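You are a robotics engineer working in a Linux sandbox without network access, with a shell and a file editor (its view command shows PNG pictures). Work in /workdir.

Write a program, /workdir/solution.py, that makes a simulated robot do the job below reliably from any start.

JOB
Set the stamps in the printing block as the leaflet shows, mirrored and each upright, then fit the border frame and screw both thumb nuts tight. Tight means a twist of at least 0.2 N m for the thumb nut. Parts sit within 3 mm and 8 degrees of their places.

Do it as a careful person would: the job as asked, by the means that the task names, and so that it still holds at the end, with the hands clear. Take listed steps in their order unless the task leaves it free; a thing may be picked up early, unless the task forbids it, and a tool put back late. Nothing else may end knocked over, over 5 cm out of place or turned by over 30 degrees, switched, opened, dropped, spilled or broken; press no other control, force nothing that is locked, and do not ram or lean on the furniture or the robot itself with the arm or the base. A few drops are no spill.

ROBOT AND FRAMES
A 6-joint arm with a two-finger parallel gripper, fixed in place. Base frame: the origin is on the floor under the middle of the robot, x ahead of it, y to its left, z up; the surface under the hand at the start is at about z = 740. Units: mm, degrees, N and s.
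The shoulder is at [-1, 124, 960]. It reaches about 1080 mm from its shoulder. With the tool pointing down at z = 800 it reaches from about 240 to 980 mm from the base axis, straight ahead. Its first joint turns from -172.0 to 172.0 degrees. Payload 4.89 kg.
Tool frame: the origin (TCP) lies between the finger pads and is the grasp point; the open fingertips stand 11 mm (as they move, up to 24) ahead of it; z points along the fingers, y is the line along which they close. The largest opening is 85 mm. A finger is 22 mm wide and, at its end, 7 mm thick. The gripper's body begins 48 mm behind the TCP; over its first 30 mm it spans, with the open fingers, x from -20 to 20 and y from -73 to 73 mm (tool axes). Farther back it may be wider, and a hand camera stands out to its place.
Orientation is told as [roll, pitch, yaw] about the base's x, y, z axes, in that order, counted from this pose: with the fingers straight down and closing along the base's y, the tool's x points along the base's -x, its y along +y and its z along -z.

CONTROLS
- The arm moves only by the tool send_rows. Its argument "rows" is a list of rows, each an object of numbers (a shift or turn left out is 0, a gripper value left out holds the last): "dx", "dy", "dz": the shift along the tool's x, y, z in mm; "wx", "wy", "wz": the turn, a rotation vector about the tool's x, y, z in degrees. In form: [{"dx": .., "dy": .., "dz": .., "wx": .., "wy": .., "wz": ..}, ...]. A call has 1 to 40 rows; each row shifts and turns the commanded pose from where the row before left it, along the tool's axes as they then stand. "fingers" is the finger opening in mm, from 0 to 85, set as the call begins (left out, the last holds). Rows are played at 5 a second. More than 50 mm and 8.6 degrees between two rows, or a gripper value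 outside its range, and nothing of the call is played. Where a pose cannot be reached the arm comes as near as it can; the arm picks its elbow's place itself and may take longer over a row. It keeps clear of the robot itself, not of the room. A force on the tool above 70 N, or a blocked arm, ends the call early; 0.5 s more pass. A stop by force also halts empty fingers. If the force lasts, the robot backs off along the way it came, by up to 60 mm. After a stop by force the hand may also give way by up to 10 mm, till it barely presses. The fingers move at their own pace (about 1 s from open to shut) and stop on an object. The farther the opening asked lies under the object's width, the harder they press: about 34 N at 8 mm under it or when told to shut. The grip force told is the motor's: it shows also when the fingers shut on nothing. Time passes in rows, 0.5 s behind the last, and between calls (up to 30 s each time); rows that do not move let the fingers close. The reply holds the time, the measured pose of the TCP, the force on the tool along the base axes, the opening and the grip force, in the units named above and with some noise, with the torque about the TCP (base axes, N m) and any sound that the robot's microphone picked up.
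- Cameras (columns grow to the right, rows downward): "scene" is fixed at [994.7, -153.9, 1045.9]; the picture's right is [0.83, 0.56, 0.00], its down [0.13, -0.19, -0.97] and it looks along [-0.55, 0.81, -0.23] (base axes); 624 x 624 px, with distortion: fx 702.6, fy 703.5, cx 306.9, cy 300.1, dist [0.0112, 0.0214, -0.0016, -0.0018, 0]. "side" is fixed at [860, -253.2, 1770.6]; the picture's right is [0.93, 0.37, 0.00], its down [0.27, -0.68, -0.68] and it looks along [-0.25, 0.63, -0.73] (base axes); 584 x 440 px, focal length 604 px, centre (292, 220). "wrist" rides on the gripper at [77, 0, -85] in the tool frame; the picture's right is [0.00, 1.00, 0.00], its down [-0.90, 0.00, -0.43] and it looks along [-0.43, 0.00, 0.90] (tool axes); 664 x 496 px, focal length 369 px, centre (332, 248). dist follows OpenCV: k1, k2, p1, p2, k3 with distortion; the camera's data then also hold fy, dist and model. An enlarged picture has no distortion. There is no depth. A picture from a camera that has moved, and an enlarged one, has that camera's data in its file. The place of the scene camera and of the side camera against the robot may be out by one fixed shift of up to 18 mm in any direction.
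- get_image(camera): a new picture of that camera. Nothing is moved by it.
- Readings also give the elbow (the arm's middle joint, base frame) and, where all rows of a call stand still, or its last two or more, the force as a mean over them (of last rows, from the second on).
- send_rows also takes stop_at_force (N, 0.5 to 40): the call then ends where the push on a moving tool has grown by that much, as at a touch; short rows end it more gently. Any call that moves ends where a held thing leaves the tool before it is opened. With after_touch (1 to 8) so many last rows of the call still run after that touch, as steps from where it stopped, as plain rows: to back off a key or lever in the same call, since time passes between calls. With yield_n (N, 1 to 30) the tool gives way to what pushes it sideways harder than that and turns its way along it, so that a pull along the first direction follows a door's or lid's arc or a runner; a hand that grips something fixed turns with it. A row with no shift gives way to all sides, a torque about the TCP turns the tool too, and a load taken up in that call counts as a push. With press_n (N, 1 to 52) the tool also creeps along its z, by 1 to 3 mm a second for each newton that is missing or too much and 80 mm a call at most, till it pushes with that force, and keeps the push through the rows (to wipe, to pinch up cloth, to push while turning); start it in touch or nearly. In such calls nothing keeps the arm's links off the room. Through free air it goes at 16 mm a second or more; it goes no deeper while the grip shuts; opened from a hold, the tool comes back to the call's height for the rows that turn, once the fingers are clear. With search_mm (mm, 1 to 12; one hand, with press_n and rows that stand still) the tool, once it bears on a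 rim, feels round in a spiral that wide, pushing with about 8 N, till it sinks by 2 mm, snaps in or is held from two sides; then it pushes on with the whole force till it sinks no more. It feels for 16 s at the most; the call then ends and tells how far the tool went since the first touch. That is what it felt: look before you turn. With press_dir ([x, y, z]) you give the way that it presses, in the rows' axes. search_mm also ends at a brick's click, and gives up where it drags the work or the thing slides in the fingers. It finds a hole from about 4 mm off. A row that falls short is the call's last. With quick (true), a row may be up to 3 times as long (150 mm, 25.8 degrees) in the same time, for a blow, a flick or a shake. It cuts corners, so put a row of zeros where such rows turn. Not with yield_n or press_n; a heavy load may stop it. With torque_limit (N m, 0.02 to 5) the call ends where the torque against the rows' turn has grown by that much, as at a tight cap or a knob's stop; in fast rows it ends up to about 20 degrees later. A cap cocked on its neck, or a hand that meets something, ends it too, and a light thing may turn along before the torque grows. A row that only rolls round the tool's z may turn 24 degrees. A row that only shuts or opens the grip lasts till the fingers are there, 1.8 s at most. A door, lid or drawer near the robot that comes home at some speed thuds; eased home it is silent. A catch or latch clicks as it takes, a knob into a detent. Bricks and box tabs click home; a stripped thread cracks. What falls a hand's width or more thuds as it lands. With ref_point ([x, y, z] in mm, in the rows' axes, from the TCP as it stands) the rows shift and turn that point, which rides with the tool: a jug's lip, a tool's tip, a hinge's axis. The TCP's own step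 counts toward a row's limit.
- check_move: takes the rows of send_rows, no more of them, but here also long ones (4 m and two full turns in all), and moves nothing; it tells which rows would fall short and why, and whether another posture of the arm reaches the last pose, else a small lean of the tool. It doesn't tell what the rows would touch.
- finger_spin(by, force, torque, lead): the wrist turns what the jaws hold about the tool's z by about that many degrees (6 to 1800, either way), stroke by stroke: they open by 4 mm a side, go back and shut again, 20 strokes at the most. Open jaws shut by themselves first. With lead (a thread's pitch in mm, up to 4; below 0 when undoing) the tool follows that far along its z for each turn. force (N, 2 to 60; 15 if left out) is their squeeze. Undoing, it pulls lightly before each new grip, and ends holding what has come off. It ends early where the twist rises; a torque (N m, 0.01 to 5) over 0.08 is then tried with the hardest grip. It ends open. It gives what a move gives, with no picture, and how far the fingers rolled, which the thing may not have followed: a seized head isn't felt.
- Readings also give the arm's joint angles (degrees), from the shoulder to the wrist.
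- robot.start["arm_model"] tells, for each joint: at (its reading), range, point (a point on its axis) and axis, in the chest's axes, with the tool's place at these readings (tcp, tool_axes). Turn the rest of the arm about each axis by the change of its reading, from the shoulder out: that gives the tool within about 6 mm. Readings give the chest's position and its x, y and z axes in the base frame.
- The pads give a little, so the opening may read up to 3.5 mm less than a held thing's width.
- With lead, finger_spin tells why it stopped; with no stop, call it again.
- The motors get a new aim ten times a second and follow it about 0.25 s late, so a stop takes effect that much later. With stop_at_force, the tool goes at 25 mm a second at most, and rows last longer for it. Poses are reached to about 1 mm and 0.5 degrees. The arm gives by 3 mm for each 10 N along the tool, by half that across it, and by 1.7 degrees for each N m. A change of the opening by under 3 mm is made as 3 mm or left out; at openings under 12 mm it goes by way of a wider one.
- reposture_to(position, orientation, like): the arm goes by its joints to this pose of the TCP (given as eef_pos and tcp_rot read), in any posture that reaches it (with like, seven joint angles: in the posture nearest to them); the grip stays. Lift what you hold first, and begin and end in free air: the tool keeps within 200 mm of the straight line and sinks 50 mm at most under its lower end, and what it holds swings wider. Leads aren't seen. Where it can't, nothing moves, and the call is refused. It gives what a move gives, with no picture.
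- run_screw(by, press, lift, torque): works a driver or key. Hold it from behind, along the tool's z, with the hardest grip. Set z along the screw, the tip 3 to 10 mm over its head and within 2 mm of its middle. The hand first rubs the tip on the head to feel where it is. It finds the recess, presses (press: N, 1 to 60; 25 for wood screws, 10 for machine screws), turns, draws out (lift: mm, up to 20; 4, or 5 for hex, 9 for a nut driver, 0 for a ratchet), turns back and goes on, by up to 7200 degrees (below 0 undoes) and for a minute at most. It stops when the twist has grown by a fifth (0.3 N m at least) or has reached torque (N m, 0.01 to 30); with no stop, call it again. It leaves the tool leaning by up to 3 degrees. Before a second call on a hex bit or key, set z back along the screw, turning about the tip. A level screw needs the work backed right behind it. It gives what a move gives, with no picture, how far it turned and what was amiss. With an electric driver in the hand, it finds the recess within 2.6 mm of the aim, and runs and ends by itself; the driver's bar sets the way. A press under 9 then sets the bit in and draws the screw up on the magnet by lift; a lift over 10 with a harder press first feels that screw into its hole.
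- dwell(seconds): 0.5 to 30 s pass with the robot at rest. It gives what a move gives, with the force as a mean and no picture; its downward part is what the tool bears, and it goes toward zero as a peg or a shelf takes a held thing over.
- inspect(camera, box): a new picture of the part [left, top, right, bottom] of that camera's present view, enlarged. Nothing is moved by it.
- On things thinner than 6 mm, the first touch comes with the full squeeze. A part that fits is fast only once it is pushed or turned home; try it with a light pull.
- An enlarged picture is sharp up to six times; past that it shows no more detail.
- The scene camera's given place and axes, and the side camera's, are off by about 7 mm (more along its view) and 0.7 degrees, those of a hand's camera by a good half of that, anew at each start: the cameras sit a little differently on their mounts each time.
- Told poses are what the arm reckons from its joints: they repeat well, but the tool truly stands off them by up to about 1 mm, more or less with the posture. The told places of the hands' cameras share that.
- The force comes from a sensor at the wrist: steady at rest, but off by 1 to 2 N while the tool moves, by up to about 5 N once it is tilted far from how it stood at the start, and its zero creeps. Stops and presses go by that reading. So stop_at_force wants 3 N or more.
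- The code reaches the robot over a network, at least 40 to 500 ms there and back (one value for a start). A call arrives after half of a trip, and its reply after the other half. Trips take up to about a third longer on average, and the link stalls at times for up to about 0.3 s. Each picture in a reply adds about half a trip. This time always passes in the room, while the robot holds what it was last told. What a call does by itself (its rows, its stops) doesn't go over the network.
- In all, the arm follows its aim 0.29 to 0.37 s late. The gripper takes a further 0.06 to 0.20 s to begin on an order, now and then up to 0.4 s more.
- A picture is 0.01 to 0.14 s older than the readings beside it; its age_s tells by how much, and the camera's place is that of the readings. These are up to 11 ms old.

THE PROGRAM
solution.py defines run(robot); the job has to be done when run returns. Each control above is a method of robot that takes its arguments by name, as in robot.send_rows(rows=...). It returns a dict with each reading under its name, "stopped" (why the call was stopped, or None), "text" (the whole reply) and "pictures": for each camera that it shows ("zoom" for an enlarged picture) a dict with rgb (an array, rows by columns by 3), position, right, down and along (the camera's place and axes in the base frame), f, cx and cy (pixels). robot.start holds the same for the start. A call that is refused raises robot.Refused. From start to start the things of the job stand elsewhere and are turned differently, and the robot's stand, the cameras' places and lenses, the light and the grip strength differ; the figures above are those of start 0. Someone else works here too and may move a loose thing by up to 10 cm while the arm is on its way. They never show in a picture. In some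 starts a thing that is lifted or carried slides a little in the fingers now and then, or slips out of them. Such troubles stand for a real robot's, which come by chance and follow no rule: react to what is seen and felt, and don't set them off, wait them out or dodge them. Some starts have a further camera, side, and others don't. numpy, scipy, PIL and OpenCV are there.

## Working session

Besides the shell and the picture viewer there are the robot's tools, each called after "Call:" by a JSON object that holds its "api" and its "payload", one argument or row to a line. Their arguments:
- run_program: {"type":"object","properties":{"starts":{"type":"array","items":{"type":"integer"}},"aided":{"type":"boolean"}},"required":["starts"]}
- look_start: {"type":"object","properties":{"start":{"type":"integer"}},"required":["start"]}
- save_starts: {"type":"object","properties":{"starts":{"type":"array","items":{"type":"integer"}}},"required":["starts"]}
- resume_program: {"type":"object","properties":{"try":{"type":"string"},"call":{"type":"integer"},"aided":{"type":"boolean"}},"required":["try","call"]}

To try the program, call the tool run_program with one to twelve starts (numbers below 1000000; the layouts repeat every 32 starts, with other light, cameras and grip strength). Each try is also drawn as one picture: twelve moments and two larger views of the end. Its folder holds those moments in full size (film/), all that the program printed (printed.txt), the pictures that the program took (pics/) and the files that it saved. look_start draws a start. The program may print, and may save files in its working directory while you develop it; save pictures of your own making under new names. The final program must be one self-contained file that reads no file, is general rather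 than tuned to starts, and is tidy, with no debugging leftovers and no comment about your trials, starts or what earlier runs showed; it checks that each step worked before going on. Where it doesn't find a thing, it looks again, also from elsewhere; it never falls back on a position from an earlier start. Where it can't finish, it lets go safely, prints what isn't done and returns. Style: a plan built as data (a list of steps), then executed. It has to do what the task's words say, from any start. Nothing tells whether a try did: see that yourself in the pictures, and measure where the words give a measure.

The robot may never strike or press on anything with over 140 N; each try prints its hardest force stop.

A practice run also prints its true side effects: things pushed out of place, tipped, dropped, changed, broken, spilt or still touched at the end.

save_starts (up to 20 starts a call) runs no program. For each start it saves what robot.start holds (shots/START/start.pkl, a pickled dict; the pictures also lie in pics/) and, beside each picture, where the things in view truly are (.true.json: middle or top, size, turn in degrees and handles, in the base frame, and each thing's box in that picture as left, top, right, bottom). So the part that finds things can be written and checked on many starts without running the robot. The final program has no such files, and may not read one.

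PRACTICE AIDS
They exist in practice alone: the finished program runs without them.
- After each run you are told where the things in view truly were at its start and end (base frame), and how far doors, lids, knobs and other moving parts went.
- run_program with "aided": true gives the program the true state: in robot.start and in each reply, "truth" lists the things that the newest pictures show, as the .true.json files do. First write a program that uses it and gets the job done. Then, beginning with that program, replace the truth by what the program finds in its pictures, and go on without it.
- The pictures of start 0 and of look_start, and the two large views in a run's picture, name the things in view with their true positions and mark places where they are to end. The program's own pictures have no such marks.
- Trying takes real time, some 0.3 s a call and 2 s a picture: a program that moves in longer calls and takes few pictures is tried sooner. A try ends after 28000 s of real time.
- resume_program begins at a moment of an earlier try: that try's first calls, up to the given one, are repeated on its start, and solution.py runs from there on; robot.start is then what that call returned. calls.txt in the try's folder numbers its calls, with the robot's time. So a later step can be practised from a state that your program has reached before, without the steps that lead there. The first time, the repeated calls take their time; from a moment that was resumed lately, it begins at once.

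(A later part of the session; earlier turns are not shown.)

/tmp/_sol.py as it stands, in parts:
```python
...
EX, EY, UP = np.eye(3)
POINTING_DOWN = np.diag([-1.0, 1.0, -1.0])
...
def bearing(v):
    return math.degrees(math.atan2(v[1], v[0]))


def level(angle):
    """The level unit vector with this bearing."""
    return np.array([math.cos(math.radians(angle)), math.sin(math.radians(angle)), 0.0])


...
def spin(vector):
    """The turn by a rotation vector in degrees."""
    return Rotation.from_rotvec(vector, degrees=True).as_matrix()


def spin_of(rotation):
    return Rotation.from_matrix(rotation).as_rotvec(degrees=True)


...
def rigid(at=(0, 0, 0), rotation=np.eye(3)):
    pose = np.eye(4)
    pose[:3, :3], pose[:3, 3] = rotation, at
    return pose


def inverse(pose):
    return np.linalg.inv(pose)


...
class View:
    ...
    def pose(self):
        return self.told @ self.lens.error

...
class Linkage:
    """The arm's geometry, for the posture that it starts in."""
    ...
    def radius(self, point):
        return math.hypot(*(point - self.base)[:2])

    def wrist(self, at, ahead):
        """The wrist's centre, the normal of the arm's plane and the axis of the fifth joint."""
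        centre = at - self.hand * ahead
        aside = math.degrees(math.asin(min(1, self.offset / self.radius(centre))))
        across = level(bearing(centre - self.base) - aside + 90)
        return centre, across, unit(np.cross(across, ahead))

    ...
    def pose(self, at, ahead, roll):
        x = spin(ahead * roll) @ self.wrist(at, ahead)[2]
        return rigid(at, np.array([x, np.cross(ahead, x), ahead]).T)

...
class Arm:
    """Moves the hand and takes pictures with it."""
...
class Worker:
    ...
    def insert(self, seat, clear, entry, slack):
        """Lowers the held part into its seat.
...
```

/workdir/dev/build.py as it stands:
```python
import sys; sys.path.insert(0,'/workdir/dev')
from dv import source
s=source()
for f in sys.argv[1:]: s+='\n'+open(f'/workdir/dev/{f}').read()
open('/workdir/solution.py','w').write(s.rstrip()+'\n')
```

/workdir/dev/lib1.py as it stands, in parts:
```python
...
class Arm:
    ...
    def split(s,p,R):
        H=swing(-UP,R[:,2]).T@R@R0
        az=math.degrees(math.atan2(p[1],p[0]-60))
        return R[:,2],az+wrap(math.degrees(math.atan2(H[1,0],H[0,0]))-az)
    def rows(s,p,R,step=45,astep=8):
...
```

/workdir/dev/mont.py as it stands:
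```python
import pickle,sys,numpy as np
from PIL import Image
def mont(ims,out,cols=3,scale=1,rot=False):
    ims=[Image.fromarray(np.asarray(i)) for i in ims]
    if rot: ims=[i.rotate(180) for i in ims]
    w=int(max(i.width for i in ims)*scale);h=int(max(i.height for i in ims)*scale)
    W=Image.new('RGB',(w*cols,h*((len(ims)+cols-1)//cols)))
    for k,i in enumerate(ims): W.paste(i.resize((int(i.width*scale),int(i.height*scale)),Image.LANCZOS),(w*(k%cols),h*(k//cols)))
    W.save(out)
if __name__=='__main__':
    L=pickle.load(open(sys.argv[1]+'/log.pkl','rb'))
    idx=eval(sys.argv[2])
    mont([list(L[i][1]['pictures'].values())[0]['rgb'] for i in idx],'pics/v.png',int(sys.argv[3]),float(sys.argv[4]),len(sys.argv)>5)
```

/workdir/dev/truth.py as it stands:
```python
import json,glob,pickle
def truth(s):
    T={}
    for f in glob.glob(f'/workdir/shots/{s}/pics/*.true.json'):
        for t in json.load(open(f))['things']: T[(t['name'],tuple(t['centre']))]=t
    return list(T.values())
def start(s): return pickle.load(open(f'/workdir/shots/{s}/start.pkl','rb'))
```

```bash
cd /workdir; cat dev/dv.py; cat dev/x_19.py; ls runs; ls runs/016_start13 | head; cat runs/016_start13/printed.txt
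```

```text
import sys,glob,json,pickle,time,os
sys.path.insert(0,'/workdir/dev')
from PIL import Image
from mont import mont
from truth import truth,start
def source(upto=9):
    s=''.join(open(f).read() for f in sorted(glob.glob('/workdir/src/p*.py')) if int(os.path.basename(f)[1])<=upto)
    g=open('/workdir/src/glyphs.txt').read().strip() if os.path.exists('/workdir/src/glyphs.txt') else 'GLYPHS = {}'
    return s.replace('#GLYPHS#',g)
open('/tmp/_sol.py','w').write(source())
exec(compile(source(),'/tmp/_sol.py','exec'))
np.set_printoptions(precision=2,suppress=True,linewidth=170)
SURV=[1,3,4,7,9,10,13,14,19,24,29,31]
def rawpic(f):
    p=json.load(open(f[:-3]+'json'));p={k:np.array(v) if isinstance(v,list) else v for k,v in p.items()};p['rgb']=np.array(Image.open(f).convert('RGB'));return p
def loadpics(run):
    d=f'/workdir/runs/{run}';tags=json.load(open(d+'/tags.json'))
    fs=[f for f in sorted(glob.glob(d+'/pics/*.png')) if not f.split('/')[-1].startswith('000_')]
    return [(t,rawpic(f)) for t,f in zip(tags,fs)]
def loadlog(run): return [(t,list(r['pictures'].values())[0],r['arm']) for t,r in pickle.load(open(f'/workdir/runs/{run}/log.pkl','rb'))]
def newlens(c=np.zeros(6)):
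    l=Lens(); l.error=twisted(np.eye(4),np.array(c,float)); return l
def tw(T): return np.r_[T[:3,3],spin_of(T[:3,:3])]
def rgb_of(c): return np.clip(np.exp(c)-16,0,255).astype(np.uint8)
def overlay(view,items,centre=None,half=None,out=400,hand=False,others=()):
    I=rgb_of(view.colour); M=np.array([[1.,0,0],[0,1,0]]); size=tuple(view.size)
    if centre is not None:
        c=view.project(centre); k=out/2/(half*view.focal/np.linalg.norm(view.eye-centre)); M=np.array([[-k,0,out/2+k*c[0]],[0,-k,out/2+k*c[1]]]); size=(out,out)
    I=cv2.warpAffine(I,M,size,flags=cv2.INTER_CUBIC)
    f=lambda X:view.project(X)@M[:,:2].T+M[:,2]
    for shape,pose in items:
        e=visible_edges(shape,pose,view.eye); X=placed(pose,e['at'])
        if len(X):
          for q in f(X[view.shows(X,others)]): cv2.circle(I,(int(q[0]*16),int(q[1]*16)),16,(0,255,255),-1,cv2.LINE_AA,4)
    if hand:
        for s in view.hand.solids:
            C=placed(view.tool,s.corners)
            if placed(inverse(view.pose),C)[:,2].min()>5: cv2.polylines(I,[cv2.convexHull(f(C).astype(np.int32))],True,(255,0,255),1)
    return I
def run(robot):
    a=Arm(robot); L=a.linkage
    g=rigid(L.base*[1,1,0]+430*level(85)+UP*1040,spin(UP*85)@POINTING_DOWN)
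    P=a.route(g,85)+[g]; prev=a.aim; rows=[]
    for p in P:
        s=inverse(prev)@p; prev=p; rows.append(dict(zip(("dx","dy","dz","wx","wy","wz"),map(float,[*s[:3,3],*spin_of(s[:3,:3])]))))
    print(robot.check_move(rows=rows)['text'][:400])
    ok=a.follow(P,fingers=85.); print(ok,a.reading['text'][:600].replace('\n','; '))
002_start1
004_start0
005_start0
006_start0
007_start0
008_start0
009_start0
010_start0
011_start1
011_start10
011_start13
011_start14
011_start19
011_start24
011_start29
011_start3
011_start31
011_start4
011_start7
011_start9
012_start0
013_start15
013_start24
013_start4
013_start9
014_start0
015_start0
016_start1
016_start13
016_start19
016_start29
016_start4
016_start9
017_start19
calls.txt
film
film.png
log.txt
pics
printed.txt
solution.py
states.pkl
set the stamp R in row 1, pocket 2: the hand stopped on its way (stopped in row 14: the held thing left the tool; the commanded pose is now the measured one)
set the stamp N in row 2, pocket 6: the stamp doesn't go into its place
set the stamp V in row 2, pocket 5: no stamp for this step is to be seen
set the stamp V in row 2, pocket 5: no stamp for this step is to be seen
Not done: set the stamp V in row 2, pocket 5; set the stamp N in row 2, pocket 6; set the stamp I in row 2, pocket 7; check the stamps; fit the border frame; screw the left thumb nut tight; screw the right thumb nut tight; check the finished block
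```

```bash
cd /workdir; cat runs/017_start19/printed.txt; python3 - <<'E'
import sys; sys.path.insert(0,'dev')
from dv import *
for s in (0,19,5):
    st=start(s); print(s, st['eef_pos'], st['chest position'], st['joint angles'])
    m=st['arm_model']; print(np.array(m['point'])+st['chest position']); 
L=Linkage(start(0)); print(L.__dict__)
print(np.array([start(s)['eef_pos'] for s in range(32)]).T)
E
```

```text
would fall short: row 6 (row 6: the arm would meet the robot's body; short by 20.0 mm and 6.0 degrees; another posture of the arm reaches the last pose)
False time_s: 2.1; eef_pos: [228.8, 344.3, 1072.0]; tcp_rot: [-0.2, -0.1, 36.1]; force: [0.1, 0.2, 0.5]; moment: [-0.01, 0.02, 0.0]; width: 85.1; grip_force: 0.0; joint angles: [43.6, -17.7, 0.0, 115.1, 97.5, 90.2, 7.5]; elbow: [-37.9, -84.0, 1364.9]; out of reach, approached as far as the arm can: row 6 (row 6: the arm would meet the robot's body; short by 20.0 mm and 6.0 degrees); joints allow a turn about the tool's z of: [160.0, -180.0]; chest position: [0.1, -0.1, 960.1]; chest axes: [[1.0, 0.0, 0.0], [0.0, 1.0, 0.0], [0.0, 0.0, 1.0]]
0 [370.0, 303.6, 1064.5] [-0.1, 0.1, 960.0] [26.4, -9.8, 0.0, 110.4, 100.6, 90.0, 26.4]
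[[  59.9    0.1  960. ]
 [  -1.5  123.7  960. ]
 [  -1.5  123.7  960. ]
 [  -8.1  -25.9 1378.8]
 [ 337.   145.5 1306.6]
 [ 280.5  259.3 1306.6]
 [ 370.   303.8 1206.6]]
19 [326.9, 282.6, 1095.3] [0.1, -0.1, 960.1] [26.5, -17.3, 0.0, 111.5, 94.2, 90.0, 26.5]
[[  60.1   -0.1  960.1]
 [  -1.4  123.4  960.1]
 [  -1.4  123.4  960.1]
 [ -55.9  -50.  1365.9]
 [ 294.   124.2 1337.3]
 [ 237.5  237.9 1337.3]
 [ 327.   282.4 1237.3]]
5 [494.3, 342.7, 1019.6] [-0.1, -0.0, 959.9] [24.2, 8.5, 0.0, 99.0, 107.5, 90.0, 24.2]
[[  59.9    0.   959.9]
 [   3.3  125.8  959.9]
 [   3.3  125.8  959.9]
 [ 114.6   32.3 1380.2]
 [ 455.4  185.7 1261.7]
 [ 403.2  301.5 1261.7]
 [ 494.3  342.5 1161.7]]
{'base': array([ 59.9,   0.1, 960. ]), 'hand': np.float64(242.0508099999999), 'offset': np.float64(133.98605936372743), 'link': np.float64(100.0122341777247), 'stretch': np.float64(817.0499116614027)}
[[ 370.   418.5  565.2  505.6  418.6  494.3  399.2  469.1  528.9   67.2  286.7   -4.3  365.6  168.   -46.9  -91.3  417.   602.5  248.6  326.9  458.7  255.   358.3
   456.5   82.6  550.9  314.   183.   548.3  534.8  370.3  228. ]
 [ 303.6  273.4  218.   225.3  266.4  342.7  380.4  387.2  185.6  559.5  404.5  533.8  513.1  574.   493.4  435.2  262.2  180.7  381.3  282.6  356.6  532.7  431.7
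   413.2  525.4  106.3  481.   508.9   59.3  168.8  463.7  484.4]
 [1064.5 1038.2 1039.1 1058.4 1069.4 1019.6 1042.8 1008.1 1027.8 1067.2  998.1  997.  1017.5 1017.9 1030.3 1007.1 1065.3 1036.9 1051.5 1095.3 1011.6 1041.4 1026.7
  1021.5 1040.9 1025.5 1016.6 1085.  1084.8 1036.9 1017.7 1089.8]]
```

```bash
cd /workdir
cat > dev/x_probe.py <<'E'
import re
def lean(L,pose):
    centre, across, fifth = L.wrist(pose[:3, 3], pose[:3, 2])
    d = centre + L.link * fifth - L.offset * across - L.base
    span=np.linalg.norm(d); out=np.cross(across,UP)
    return 90-math.degrees(math.atan2(d[2],d@out))-math.degrees(math.acos(min(1,(425**2+span**2-392**2)/(2*425*span))))
def run(robot):
    a=Arm(robot); L=a.linkage; out=[]
    print('start lean',lean(L,a.aim))
    for way in (-70,-30,0,30,60,85,110):
      s=f'{way}: '
      for z,tilt in ((800,0),(900,0),(1000,0),(1100,0),(1040,25),(900,30),(900,-30)):
        f=lambda r,w=way: rigid(L.base*[1,1,0]+r*level(w)+UP*z,spin(UP*w)@spin(EY*-tilt)@POINTING_DOWN)
        w0=bearing(a.aim[:3,3]-L.base)
        P=[f(620,w) for w in np.linspace(w0,way,8)]+[f(r) for r in np.linspace(560,250,32)]
        prev=a.aim; rows=[]
        for p in P:
            t=inverse(prev)@p; prev=p; rows.append(dict(zip(("dx","dy","dz","wx","wy","wz"),map(float,[*t[:3,3],*spin_of(t[:3,:3])]))))
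        t=robot.check_move(rows=rows)['text']
        m=re.search(r'row (\d+): ([^;]*)',t)
        if m:
            k=int(m.group(1))-1; s+=f'[{z},{tilt}] r{L.radius(P[k][:3,3]):.0f} l{lean(L,P[k]):.0f} {"B" if "body" in m.group(2) else m.group(2)[:12]}{"!" if k<8 else ""} '
        else: s+=f'[{z},{tilt}] ok l{lean(L,P[-1]):.0f} '
      print(s)
E
python3 dev/build.py x_probe.py
```

```text
(no output)
```

Call:
{"api": "run_program", "payload": {
  "starts": [19],
  "aided": true
}}

```text
start 19: the program ran to its end; ended at 9 s after 49 calls; force stops 0; side effects: none; picture: runs/018_start19/film.png
truly, at the start (base frame, mm): printing block middle [365.0, 568.0, 758.0], turned -158.0 degrees; letter y stamp middle [809.0, 454.0, 749.0], turned -128.0 degrees; letter o stamp middle [424.0, 924.0, 761.0], turned 117.0 degrees; letter u stamp middle [578.0, 513.0, 761.0], turned 24.0 degrees; flower stamp middle [213.0, 788.0, 761.0], turned -71.0 degrees; letter a stamp middle [395.0, 834.0, 761.0], turned -129.0 degrees; letter r stamp middle [545.0, 555.0, 761.0], turned 88.0 degrees; letter e stamp middle [728.0, 603.0, 761.0], turned -9.0 degrees; letter i stamp middle [521.0, 513.0, 761.0], turned -21.0 degrees; letter n stamp middle [666.0, 427.0, 761.0], turned 44.0 degrees; letter v stamp middle [267.0, 906.0, 761.0], turned 144.0 degrees; letter i stamp middle [315.0, 812.0, 761.0], turned 71.0 degrees; letter t stamp middle [238.0, 835.0, 761.0], turned 3.0 degrees; letter e stamp middle [366.0, 971.0, 761.0], turned -159.0 degrees; letter d stamp middle [793.0, 554.0, 761.0], turned -124.0 degrees; border frame middle [567.0, 737.0, 756.0], turned -45.0 degrees
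truly, at the end (base frame, mm): printing block middle [365.0, 568.0, 758.0], turned -158.0 degrees; letter y stamp middle [809.0, 454.0, 749.0], turned -128.0 degrees; letter o stamp middle [424.0, 924.0, 761.0], turned 117.0 degrees; letter u stamp middle [578.0, 513.0, 761.0], turned 24.0 degrees; flower stamp middle [213.0, 788.0, 761.0], turned -71.0 degrees; letter a stamp middle [395.0, 834.0, 761.0], turned -129.0 degrees; letter r stamp middle [545.0, 555.0, 761.0], turned 88.0 degrees; letter e stamp middle [728.0, 603.0, 761.0], turned -9.0 degrees; letter i stamp middle [521.0, 513.0, 761.0], turned -21.0 degrees; letter n stamp middle [666.0, 427.0, 761.0], turned 44.0 degrees; letter v stamp middle [267.0, 906.0, 761.0], turned 144.0 degrees; letter i stamp middle [315.0, 812.0, 761.0], turned 71.0 degrees; letter t stamp middle [238.0, 835.0, 761.0], turned 3.0 degrees; letter e stamp middle [366.0, 971.0, 761.0], turned -159.0 degrees; letter d stamp middle [793.0, 554.0, 761.0], turned -124.0 degrees; border frame middle [567.0, 737.0, 756.0], turned -45.0 degrees
start lean -17.25694959356521
-70: [800,0] r260 l-11 B [900,0] ok l-35 [1000,0] ok l-41 [1100,0] ok l-41 [1040,25] ok l-71 [900,30] r350 l-25 B [900,-30] ok l-9 
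-30: [800,0] r260 l-11 B [900,0] ok l-35 [1000,0] ok l-41 [1100,0] ok l-41 [1040,25] ok l-71 [900,30] r350 l-25 B [900,-30] ok l-9 
0: [800,0] r260 l-11 B [900,0] ok l-35 [1000,0] ok l-41 [1100,0] ok l-41 [1040,25] ok l-71 [900,30] r350 l-25 B [900,-30] ok l-9 
30: [800,0] r260 l-11 B [900,0] ok l-35 [1000,0] ok l-41 [1100,0] ok l-41 [1040,25] ok l-71 [900,30] r350 l-25 B [900,-30] ok l-9 
60: [800,0] r260 l-11 B [900,0] ok l-35 [1000,0] r350 l-21 B [1100,0] r370 l-20 B [1040,25] r430 l-22 B [900,30] r350 l-25 B [900,-30] ok l-9 
85: [800,0] r260 l-11 B [900,0] r320 l-18 B [1000,0] r370 l-17 B [1100,0] r390 l-17 B [1040,25] r460 l-17 B [900,30] r370 l-19 B [900,-30] ok l-9 
110: [800,0] r260 l-11 B [900,0] r360 l-11 B [1000,0] r410 l-11 B [1100,0] r440 l-10 B [1040,25] r500 l-10 B [900,30] r390 l-13 B [900,-30] ok l-9
```

```bash
cd /workdir; grep -hE "spin|started|caught|TROUBLE|STEP screw|sits nut" runs/016_start1/log.txt runs/016_start29/log.txt| cut -c1-250; grep -n finger_spin runs/016_start1/calls.txt | head -3 | cut -c1-300; grep -rh "finger" runs/009_start0/printed.txt | cut -c1-900 | tail -5
```

```text
704s #364 TROUBLE the hand stopped on its way (stopped in row 7: the held thing left the tool; the commanded pose is now the measured one)
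1597s #834 STEP screw the left thumb nut tight
1662s #864 started 310.66 None [0.6, 1.6, -3.8] 26.00
1664s #865 caught [0.6, 1.5, -1.2]
1734s #871 spin None 890.00 40.50 [-0.22, 0.13, -0.02] 150.49
1804s #877 spin None 900.00 40.50 [-0.21, 0.2, -0.04] 150.80
1872s #880 spin the twist at the wrist rose to the torque asked for 454.00 39.60 [-0.25, 0.18, -0.02] -48.21
1928s #884 spin the grip shut on nothing 447.00 0.00 [-0.24, 0.15, -0.02] -73.83
1928s #884 TROUBLE the nut isn't between the fingers
1999s #937 STEP screw the left thumb nut tight
2101s #947 spin the twist at the wrist rose to the torque asked for 436.00 40.80 [-0.27, 0.23, -0.03] -134.59
2133s #950 spin the twist at the wrist rose to the torque asked for 330.00 39.60 [-0.29, 0.24, -0.04] 16.39
2145s #958 sits nut None 0.93 [ 0.4  0.1  1.2 -0.2 -0.6 -0.2]
2145s #958 STEP screw the right thumb nut tight
2212s #991 started 302.92 None [1.0, 1.8, -4.3] 26.00
2214s #992 caught [0.3, 1.5, -1.6]
2286s #999 spin None 890.00 40.50 [-0.26, 0.21, -0.04] 150.27
2356s #1005 spin None 900.00 40.50 [-0.24, 0.16, -0.04] 150.43
2426s #1008 spin None 720.00 40.00 [-0.26, 0.14, -0.05] 149.58
2480s #1011 spin the twist at the wrist rose to the torque asked for 369.00 40.80 [-0.29, 0.1, -0.05] 144.99
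2549s #1016 spin the twist at the wrist rose to the torque asked for 566.00 40.80 [-0.24, 0.18, -0.05] -3.54
2561s #1024 sits nut None 0.92 [ 0.3  0.   1.1  0.8  0.1 -0.4]
2569s #1031 sits nut None 0.89 [ 0.5  0.3  0.1 -0.1  0.4 -0.2]
2569s #1031 sits nut None 0.84 [ 0.2 -0.9  0.3 -1.   0.2 -0.1]
1192s #789 STEP screw the left thumb nut tight
1242s #817 started 306.39 None [-1.5, 1.0, -0.3] 26.50
1244s #818 caught [-0.9, -0.9, 0.6]
1313s #823 spin None 890.00 39.20 [0.14, -0.04, 0.01] 149.36
1382s #829 spin None 900.00 39.20 [0.11, -0.01, 0.02] 149.89
1407s #832 spin the twist at the wrist rose to the torque asked for 61.00 39.20 [0.07, -0.06, 0.01] 51.78
1421s #835 spin the twist at the wrist rose to the torque asked for 0.00 39.20 [0.0, -0.1, 0.0] 54.45
1430s #843 sits nut None 0.90 [ 0.3 -0.4  0.2 -0.4 -0.7  0.8]
1430s #843 STEP screw the right thumb nut tight
1526s #899 started 289.82 None [-1.4, 2.4, -2.2] 26.80
1528s #900 caught [-1.0, -0.4, 0.0]
1596s #906 spin None 890.00 40.90 [0.11, -0.11, 0.02] 149.75
1661s #909 spin None 900.00 40.90 [0.09, -0.12, -0.02] 149.89
1690s #915 spin the twist at the wrist rose to the torque asked for 86.00 40.30 [0.09, -0.16, 0.0] 74.71
1704s #918 spin the twist at the wrist rose to the torque asked for 0.00 39.20 [-0.01, -0.02, 0.0] 79.49
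1713s #926 sits nut None 0.88 [-0.2  0.5  0.9  0.3  0.  -1.2]
1719s #933 sits nut None 0.82 [ 0.1 -0.2  0.3  0.4  0.7  0.1]
1719s #933 sits nut None 0.81 [ 0.2 -0.2  0.  -0.1 -0.2 -0.1]
871:871 1734.1 s finger_spin
877:877 1803.9 s finger_spin
880:880 1871.7 s finger_spin
fingers rolled: 1070.0
fingers rolled: 900.0
fingers rolled: 202.0
```

```bash
cd /workdir; grep -A60 "STEP screw the left" runs/016_start1/log.txt | grep -E "spin|block|TROUB" | cut -c1-150 | head -30; sed -n '315,350p' runs/016_start13/log.txt | cut -c1-150 | grep -E "hold|inserted|STEP|met"
```

```text
1637s #853 block 0.84 [-0.   0.1 -0.   0.1  0.  -0. ]
1647s #860 block 0.85 [-0.2  0.   0.  -0.1 -0.1  0. ]
1666s #867 block 0.82 [-0.4  0.   0.1  0.1  0.2  0.1]
1734s #871 spin None 890.00 40.50 [-0.22, 0.13, -0.02] 150.49
1734s #872 block 0.81 [-0.  -0.1  0.1  0.  -0.1  0. ]
1804s #877 spin None 900.00 40.50 [-0.21, 0.2, -0.04] 150.80
1804s #878 block 0.82 [-0.1 -0.1 -0.1 -0.1  0.1  0. ]
1872s #880 spin the twist at the wrist rose to the torque asked for 454.00 39.60 [-0.25, 0.18, -0.02] -48.21
1872s #881 block 0.81 [ 0.6 -0.4 -0.4  0.  -0.2 -0.2]
1928s #884 spin the grip shut on nothing 447.00 0.00 [-0.24, 0.15, -0.02] -73.83
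1928s #884 TROUBLE the nut isn't between the fingers
1987s #930 block 0.73 [-0.3 -0.5 -0.   0.   0.1  0.1]
1999s #937 block 0.81 [-0.3 -0.1  0.2 -0.   0.   0. ]
2042s #945 block 0.74 [ 0.7  0.7 -0.5  0.1 -0.1  0. ]
2101s #947 spin the twist at the wrist rose to the torque asked for 436.00 40.80 [-0.27, 0.23, -0.03] -134.59
2101s #948 block 0.79 [-0.6 -0.   0.4 -0.5 -0.1 -0. ]
2133s #950 spin the twist at the wrist rose to the torque asked for 330.00 39.60 [-0.29, 0.24, -0.04] 16.39
2145s #958 block 0.77 [ 0.1 -0.2 -0.5  0.4  0.2 -0.1]
2186s #979 block 0.68 [-0.  -0.2 -0.7 -0.3 -0.7 -0.2]
2196s #986 block 0.67 [-0.5  0.4  0.3  0.6  0.5  0. ]
2216s #994 block 0.75 [ 0.3 -0.8  0.3 -0.5  0.1  0.2]
2286s #999 spin None 890.00 40.50 [-0.26, 0.21, -0.04] 150.27
2286s #1000 block 0.70 [-0.2 -0.5  0.1  0.  -0.1  0. ]
2356s #1005 spin None 900.00 40.50 [-0.24, 0.16, -0.04] 150.43
2356s #1006 block 0.69 [-0.2 -0.2 -0.1 -0.1  0.  -0. ]
2426s #1008 spin None 720.00 40.00 [-0.26, 0.14, -0.05] 149.58
2426s #1009 block 0.70 [-0.2  0.2  0.1  0.1 -0.  -0.1]
2480s #1011 spin the twist at the wrist rose to the torque asked for 369.00 40.80 [-0.29, 0.1, -0.05] 144.99
2480s #1012 block 0.69 [ 0.  -0.3  0.  -0.   0.  -0.1]
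2549s #1016 spin the twist at the wrist rose to the torque asked for 566.00 40.80 [-0.24, 0.18, -0.05] -3.54
1164s #790 inserted 6.29 [-1.5, -0.4, 1.2] stopped in row 7: the force on the tool changed by as much as was asked; the commanded pose now lies on the
1166s #792 hold stamp N 0.93 [ 1.9 -0.  -0.6] [-0.   5.1 -0.1] 18.00
1172s #798 hold stamp N 0.91 [-1.5  0.   1. ] [-0.  -2.9  0.1] 18.00
1178s #803 inserted 5.68 [-0.7, 0.6, 1.7] stopped in row 8: the force on the tool changed by as much as was asked; the commanded pose now lies on the 
1180s #805 hold stamp N 0.94 [ 1.5 -0.  -1. ] [ 0.   3.1 -0.1] 18.00
1187s #811 hold stamp N 0.89 [-1.8  0.   1.1] [ 0.  -3.7  0.1] 18.00
1192s #815 inserted 6.49 [-1.3, -0.2, 1.8] stopped in row 7: the force on the tool changed by as much as was asked; the commanded pose now lies on the
1194s #817 hold stamp N 0.86 [ 1.4 -0.  -0.7] [-0.   3.1 -0.1] 18.00
1201s #823 met [-0.9, 0.3, 0.9] [-1.8 -1.2 17.3]
1202s #825 hold stamp N 0.87 [ 0.6  0.  -0.6] [-0.1  0.5 -0. ] 18.00
1210s #831 met [-1.3, 0.1, 1.6] [-0.9 -0.2 17.3]
1211s #833 hold stamp N 0.87 [ 0.8  0.  -0.8] [-0.   0.9 -0.1] 18.00
```

```bash
cd /workdir; for r in 014_start0 015_start0 016_start1 016_start9 016_start29; do echo $r; grep -E "hold (frame|nut)" runs/$r/log.txt | cut -c1-150; done; grep -h "hold stamp" runs/016_start{1,9,29,13}/log.txt | awk '{print}' | python3 -c "
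import sys,re
for l in sys.stdin:
    v=[float(x) for x in re.findall(r'-?\d+\.\d*',l.split('stamp')[1])]
    if abs(v[1])>1.5 or abs(v[3])>1.5 or abs(v[5])>3.5: print(l.strip())
"
```

```text
014_start0
1354s #801 hold frame None 0.93 [ 0.3 -0.5  0.4] [ 0.8  0.1 -0.3] 10.00
1359s #806 hold frame None 0.94 [ 0.1 -0.2  0.5] [ 0.6 -0.   0. ] 10.00
3142s #1683 hold frame None 0.94 [ 0.4 -0.8  0.2] [ 0.5  0.4 -0.1] 10.00
3147s #1688 hold frame None 0.94 [ 0.1 -0.1  0.4] [0.4 0.1 0. ] 10.00
015_start0
1364s #27 hold frame None 0.92 [-0.6 -0.4  0.4] [0.3 0.2 0. ] 10.00
1370s #33 hold frame None 0.92 [-0.7 -0.1  0.3] [ 0.2  0.  -0. ] 10.00
1379s #41 hold frame None 0.94 [-0.8 -0.1 -0.1] [ 0.8  0.1 -0.1] 10.00
1386s #47 hold frame None 0.92 [-1.  -0.1  0.2] [0.2 0.2 0. ] 10.00
1391s #52 hold frame None 0.94 [-0.8 -0.1  0.1] [ 0.5 -0.  -0. ] 10.00
1399s #59 hold frame None 0.93 [-1.3 -0.1  0.3] [ 0.2  0.2 -0. ] 10.00
1406s #65 hold frame None 0.93 [-0.6 -0.1 -0.2] [0.7 0.1 0. ] 10.00
1414s #72 hold frame None 0.92 [-1.1 -0.1  0.3] [ 0.2  0.1 -0. ] 10.00
1421s #78 hold frame None 0.95 [-0.6 -0.1 -0.3] [0.6 0.1 0. ] 10.00
1426s #83 hold frame None 0.94 [-0.9 -0.1  0.3] [ 0.1  0.1 -0. ] 10.00
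1432s #88 hold frame None 0.93 [-0.8 -0.   0.1] [ 0.2  0.1 -0. ] 10.00
1440s #95 hold frame None 0.92 [-0.9 -0.   0.3] [ 0.1  0.1 -0. ] 10.00
1448s #102 hold frame None 0.94 [ 0.2 -0.1 -0.5] [0.6 0.3 0. ] 10.00
1564s #178 hold frame None 0.94 [ 0.4 -0.4  0.2] [0.9 0.1 0.1] 10.00
1567s #182 hold frame None 0.94 [ 0.1 -0.1  0.4] [0.4 0.1 0. ] 10.00
1623s #213 hold nut None 0.95 [ 0.2 -0.4 -0.5] [-0.4 -0.5 -0. ] 26.30
1628s #218 hold nut None 0.97 [ 0.1 -0.  -0.2] [-0.1  0.1 -0. ] 26.30
1851s #266 hold nut None 0.93 [ 0.1 -0.3 -0.8] [ 0.  -0.8  0. ] 26.60
1856s #271 hold nut None 0.94 [ 0.3 -0.  -0.4] [0.  0.2 0. ] 26.60
016_start1
1562s #812 hold frame None 0.93 [-0.1 -0.3 -0. ] [ 0.   0.1 -0.2] 10.00
1572s #819 hold frame None 0.94 [-0.  -0.   0.2] [0. 0. 0.] 10.00
1637s #852 hold nut None 0.96 [ 0.7 -0.3 -0.2] [ 0.  -0.3  0. ] 26.40
1647s #859 hold nut None 0.95 [ 0.1 -0.  -0.1] [ 0.1  0.1 -0. ] 26.40
2186s #978 hold nut None 0.95 [ 0.2 -0.6 -0.3] [-0.3 -0.5 -0. ] 26.40
2196s #985 hold nut None 0.93 [ 0.1 -0.  -0.1] [0.1 0.1 0. ] 26.40
016_start9
1305s #808 hold frame None 0.98 [ 0.4 -0.1  0.3] [0.4 0.5 0. ] 9.90
1312s #815 hold frame None 0.98 [ 0.  -0.1  0.2] [0.2 0.  0. ] 9.90
1382s #847 hold nut None 0.74 [ 0.5  0.5 -0.2] [-0.1  1.5 -0.1] 26.40
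1426s #871 hold nut None 0.86 [ 0.3 -0.6  0.8] [ 0.2 -0.5 -0.1] 26.00
1466s #895 hold nut None 0.97 [ 0.3 -0.1 -0.8] [-0.2 -0.5 -0. ] 26.00
1471s #900 hold nut None 0.97 [ 0.1  0.  -0.1] [-0.   0.1 -0. ] 26.00
1727s #958 hold nut None 0.79 [0.1 0.3 0.3] [0.3 1.1 0.3] 26.00
1772s #980 hold nut None 0.90 [ 0.2 -0.1 -1. ] [ 0.  -0.4  0. ] 26.00
1822s #1007 hold nut None 0.96 [ 0.5 -0.2 -1.1] [ 0.  -0.5  0. ] 26.80
1829s #1014 hold nut None 0.90 [ 0.3 -0.  -0.3] [-0.   0.5 -0. ] 26.80
016_start29
1172s #771 hold frame None 0.90 [-0.1  0.   0.1] [-0.1  0.1 -0.1] 10.10
1176s #776 hold frame None 0.90 [-0. -0.  0.] [-0. -0.  0.] 10.10
1225s #807 hold nut None 0.93 [ 0.5 -0.2 -1.1] [-0.  -0.8 -0. ] 26.50
1231s #813 hold nut None 0.96 [ 0.3  0.  -0.4] [0.  0.2 0. ] 26.50
1460s #861 hold nut None 0.79 [0.5 0.3 0. ] [ 0.1 -0.6  0.2] 25.90
1508s #888 hold nut None 0.93 [ 0.1  0.6 -0.4] [ 0.6 -0.8  0. ] 26.80
1515s #895 hold nut None 0.94 [ 0.2 -0.  -0.2] [0.2 0.  0. ] 26.80
596s #314 hold stamp Y 0.75 [-1.6 -0.1 -0.1] [-0.   1.2 -0. ] 18.00
839s #440 hold stamp Y 0.82 [-2.6 -0.1  7.7] [ 0.  15.3 -0.1] 18.00
1317s #691 hold stamp N 0.99 [-5.5  0.4  8.2] [-0.1 -2.4  0.1] 18.00
831s #503 hold stamp T 0.75 [ 3.   0.5 -4.8] [0.3 2.8 0.2] 18.00
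966s #588 hold stamp T 0.97 [-2.1 -0.5 -1. ] [-0.1 -2.4 -0.5] 18.00
268s #175 hold stamp R 0.82 [ 1.   0.3 -1.7] [ 0.1 -0.8 -0.2] 18.00
517s #329 hold stamp None 0.77 [-0.8 -0.8  0.3] [-0.3 -9.4 -0.5] 18.00
472s #332 hold stamp * 0.89 [-1.7 -0.   1. ] [-0.1 -3.9 -0.2] 18.00
477s #337 hold stamp * 0.93 [ 1.4  0.  -0.6] [0.  3.9 0.1] 18.00
485s #344 hold stamp * 0.84 [-2.1 -0.   0.9] [-0.1 -5.5 -0.1] 18.00
493s #351 hold stamp * 0.94 [ 2.   0.  -0.8] [-0.   5.5  0.1] 18.00
982s #664 hold stamp I 0.89 [-0.7 -0.  -0.2] [ 0.2 -3.8 -0. ] 18.00
1046s #708 hold stamp V 0.88 [-1.9  0.1  0.8] [-0.2 -5.4  0.2] 18.00
1052s #713 hold stamp V 0.96 [ 1.7 -0.1 -0.5] [ 0.2  5.5 -0.2] 18.00
1056s #717 hold stamp V 0.88 [-1.2  0.1  0.4] [-0.1 -3.6  0.1] 18.00
1142s #771 hold stamp N 0.82 [-1.9  0.1  0.7] [ 0.  -4.9  0.1] 18.00
1151s #779 hold stamp N 0.94 [ 1.8 -0.1 -0.6] [ 0.   4.8 -0. ] 18.00
1159s #786 hold stamp N 0.81 [-1.8  0.1  0.6] [ 0.  -5.1  0.1] 18.00
1166s #792 hold stamp N 0.93 [ 1.9 -0.  -0.6] [-0.   5.1 -0.1] 18.00
1187s #811 hold stamp N 0.89 [-1.8  0.   1.1] [ 0.  -3.7  0.1] 18.00
```

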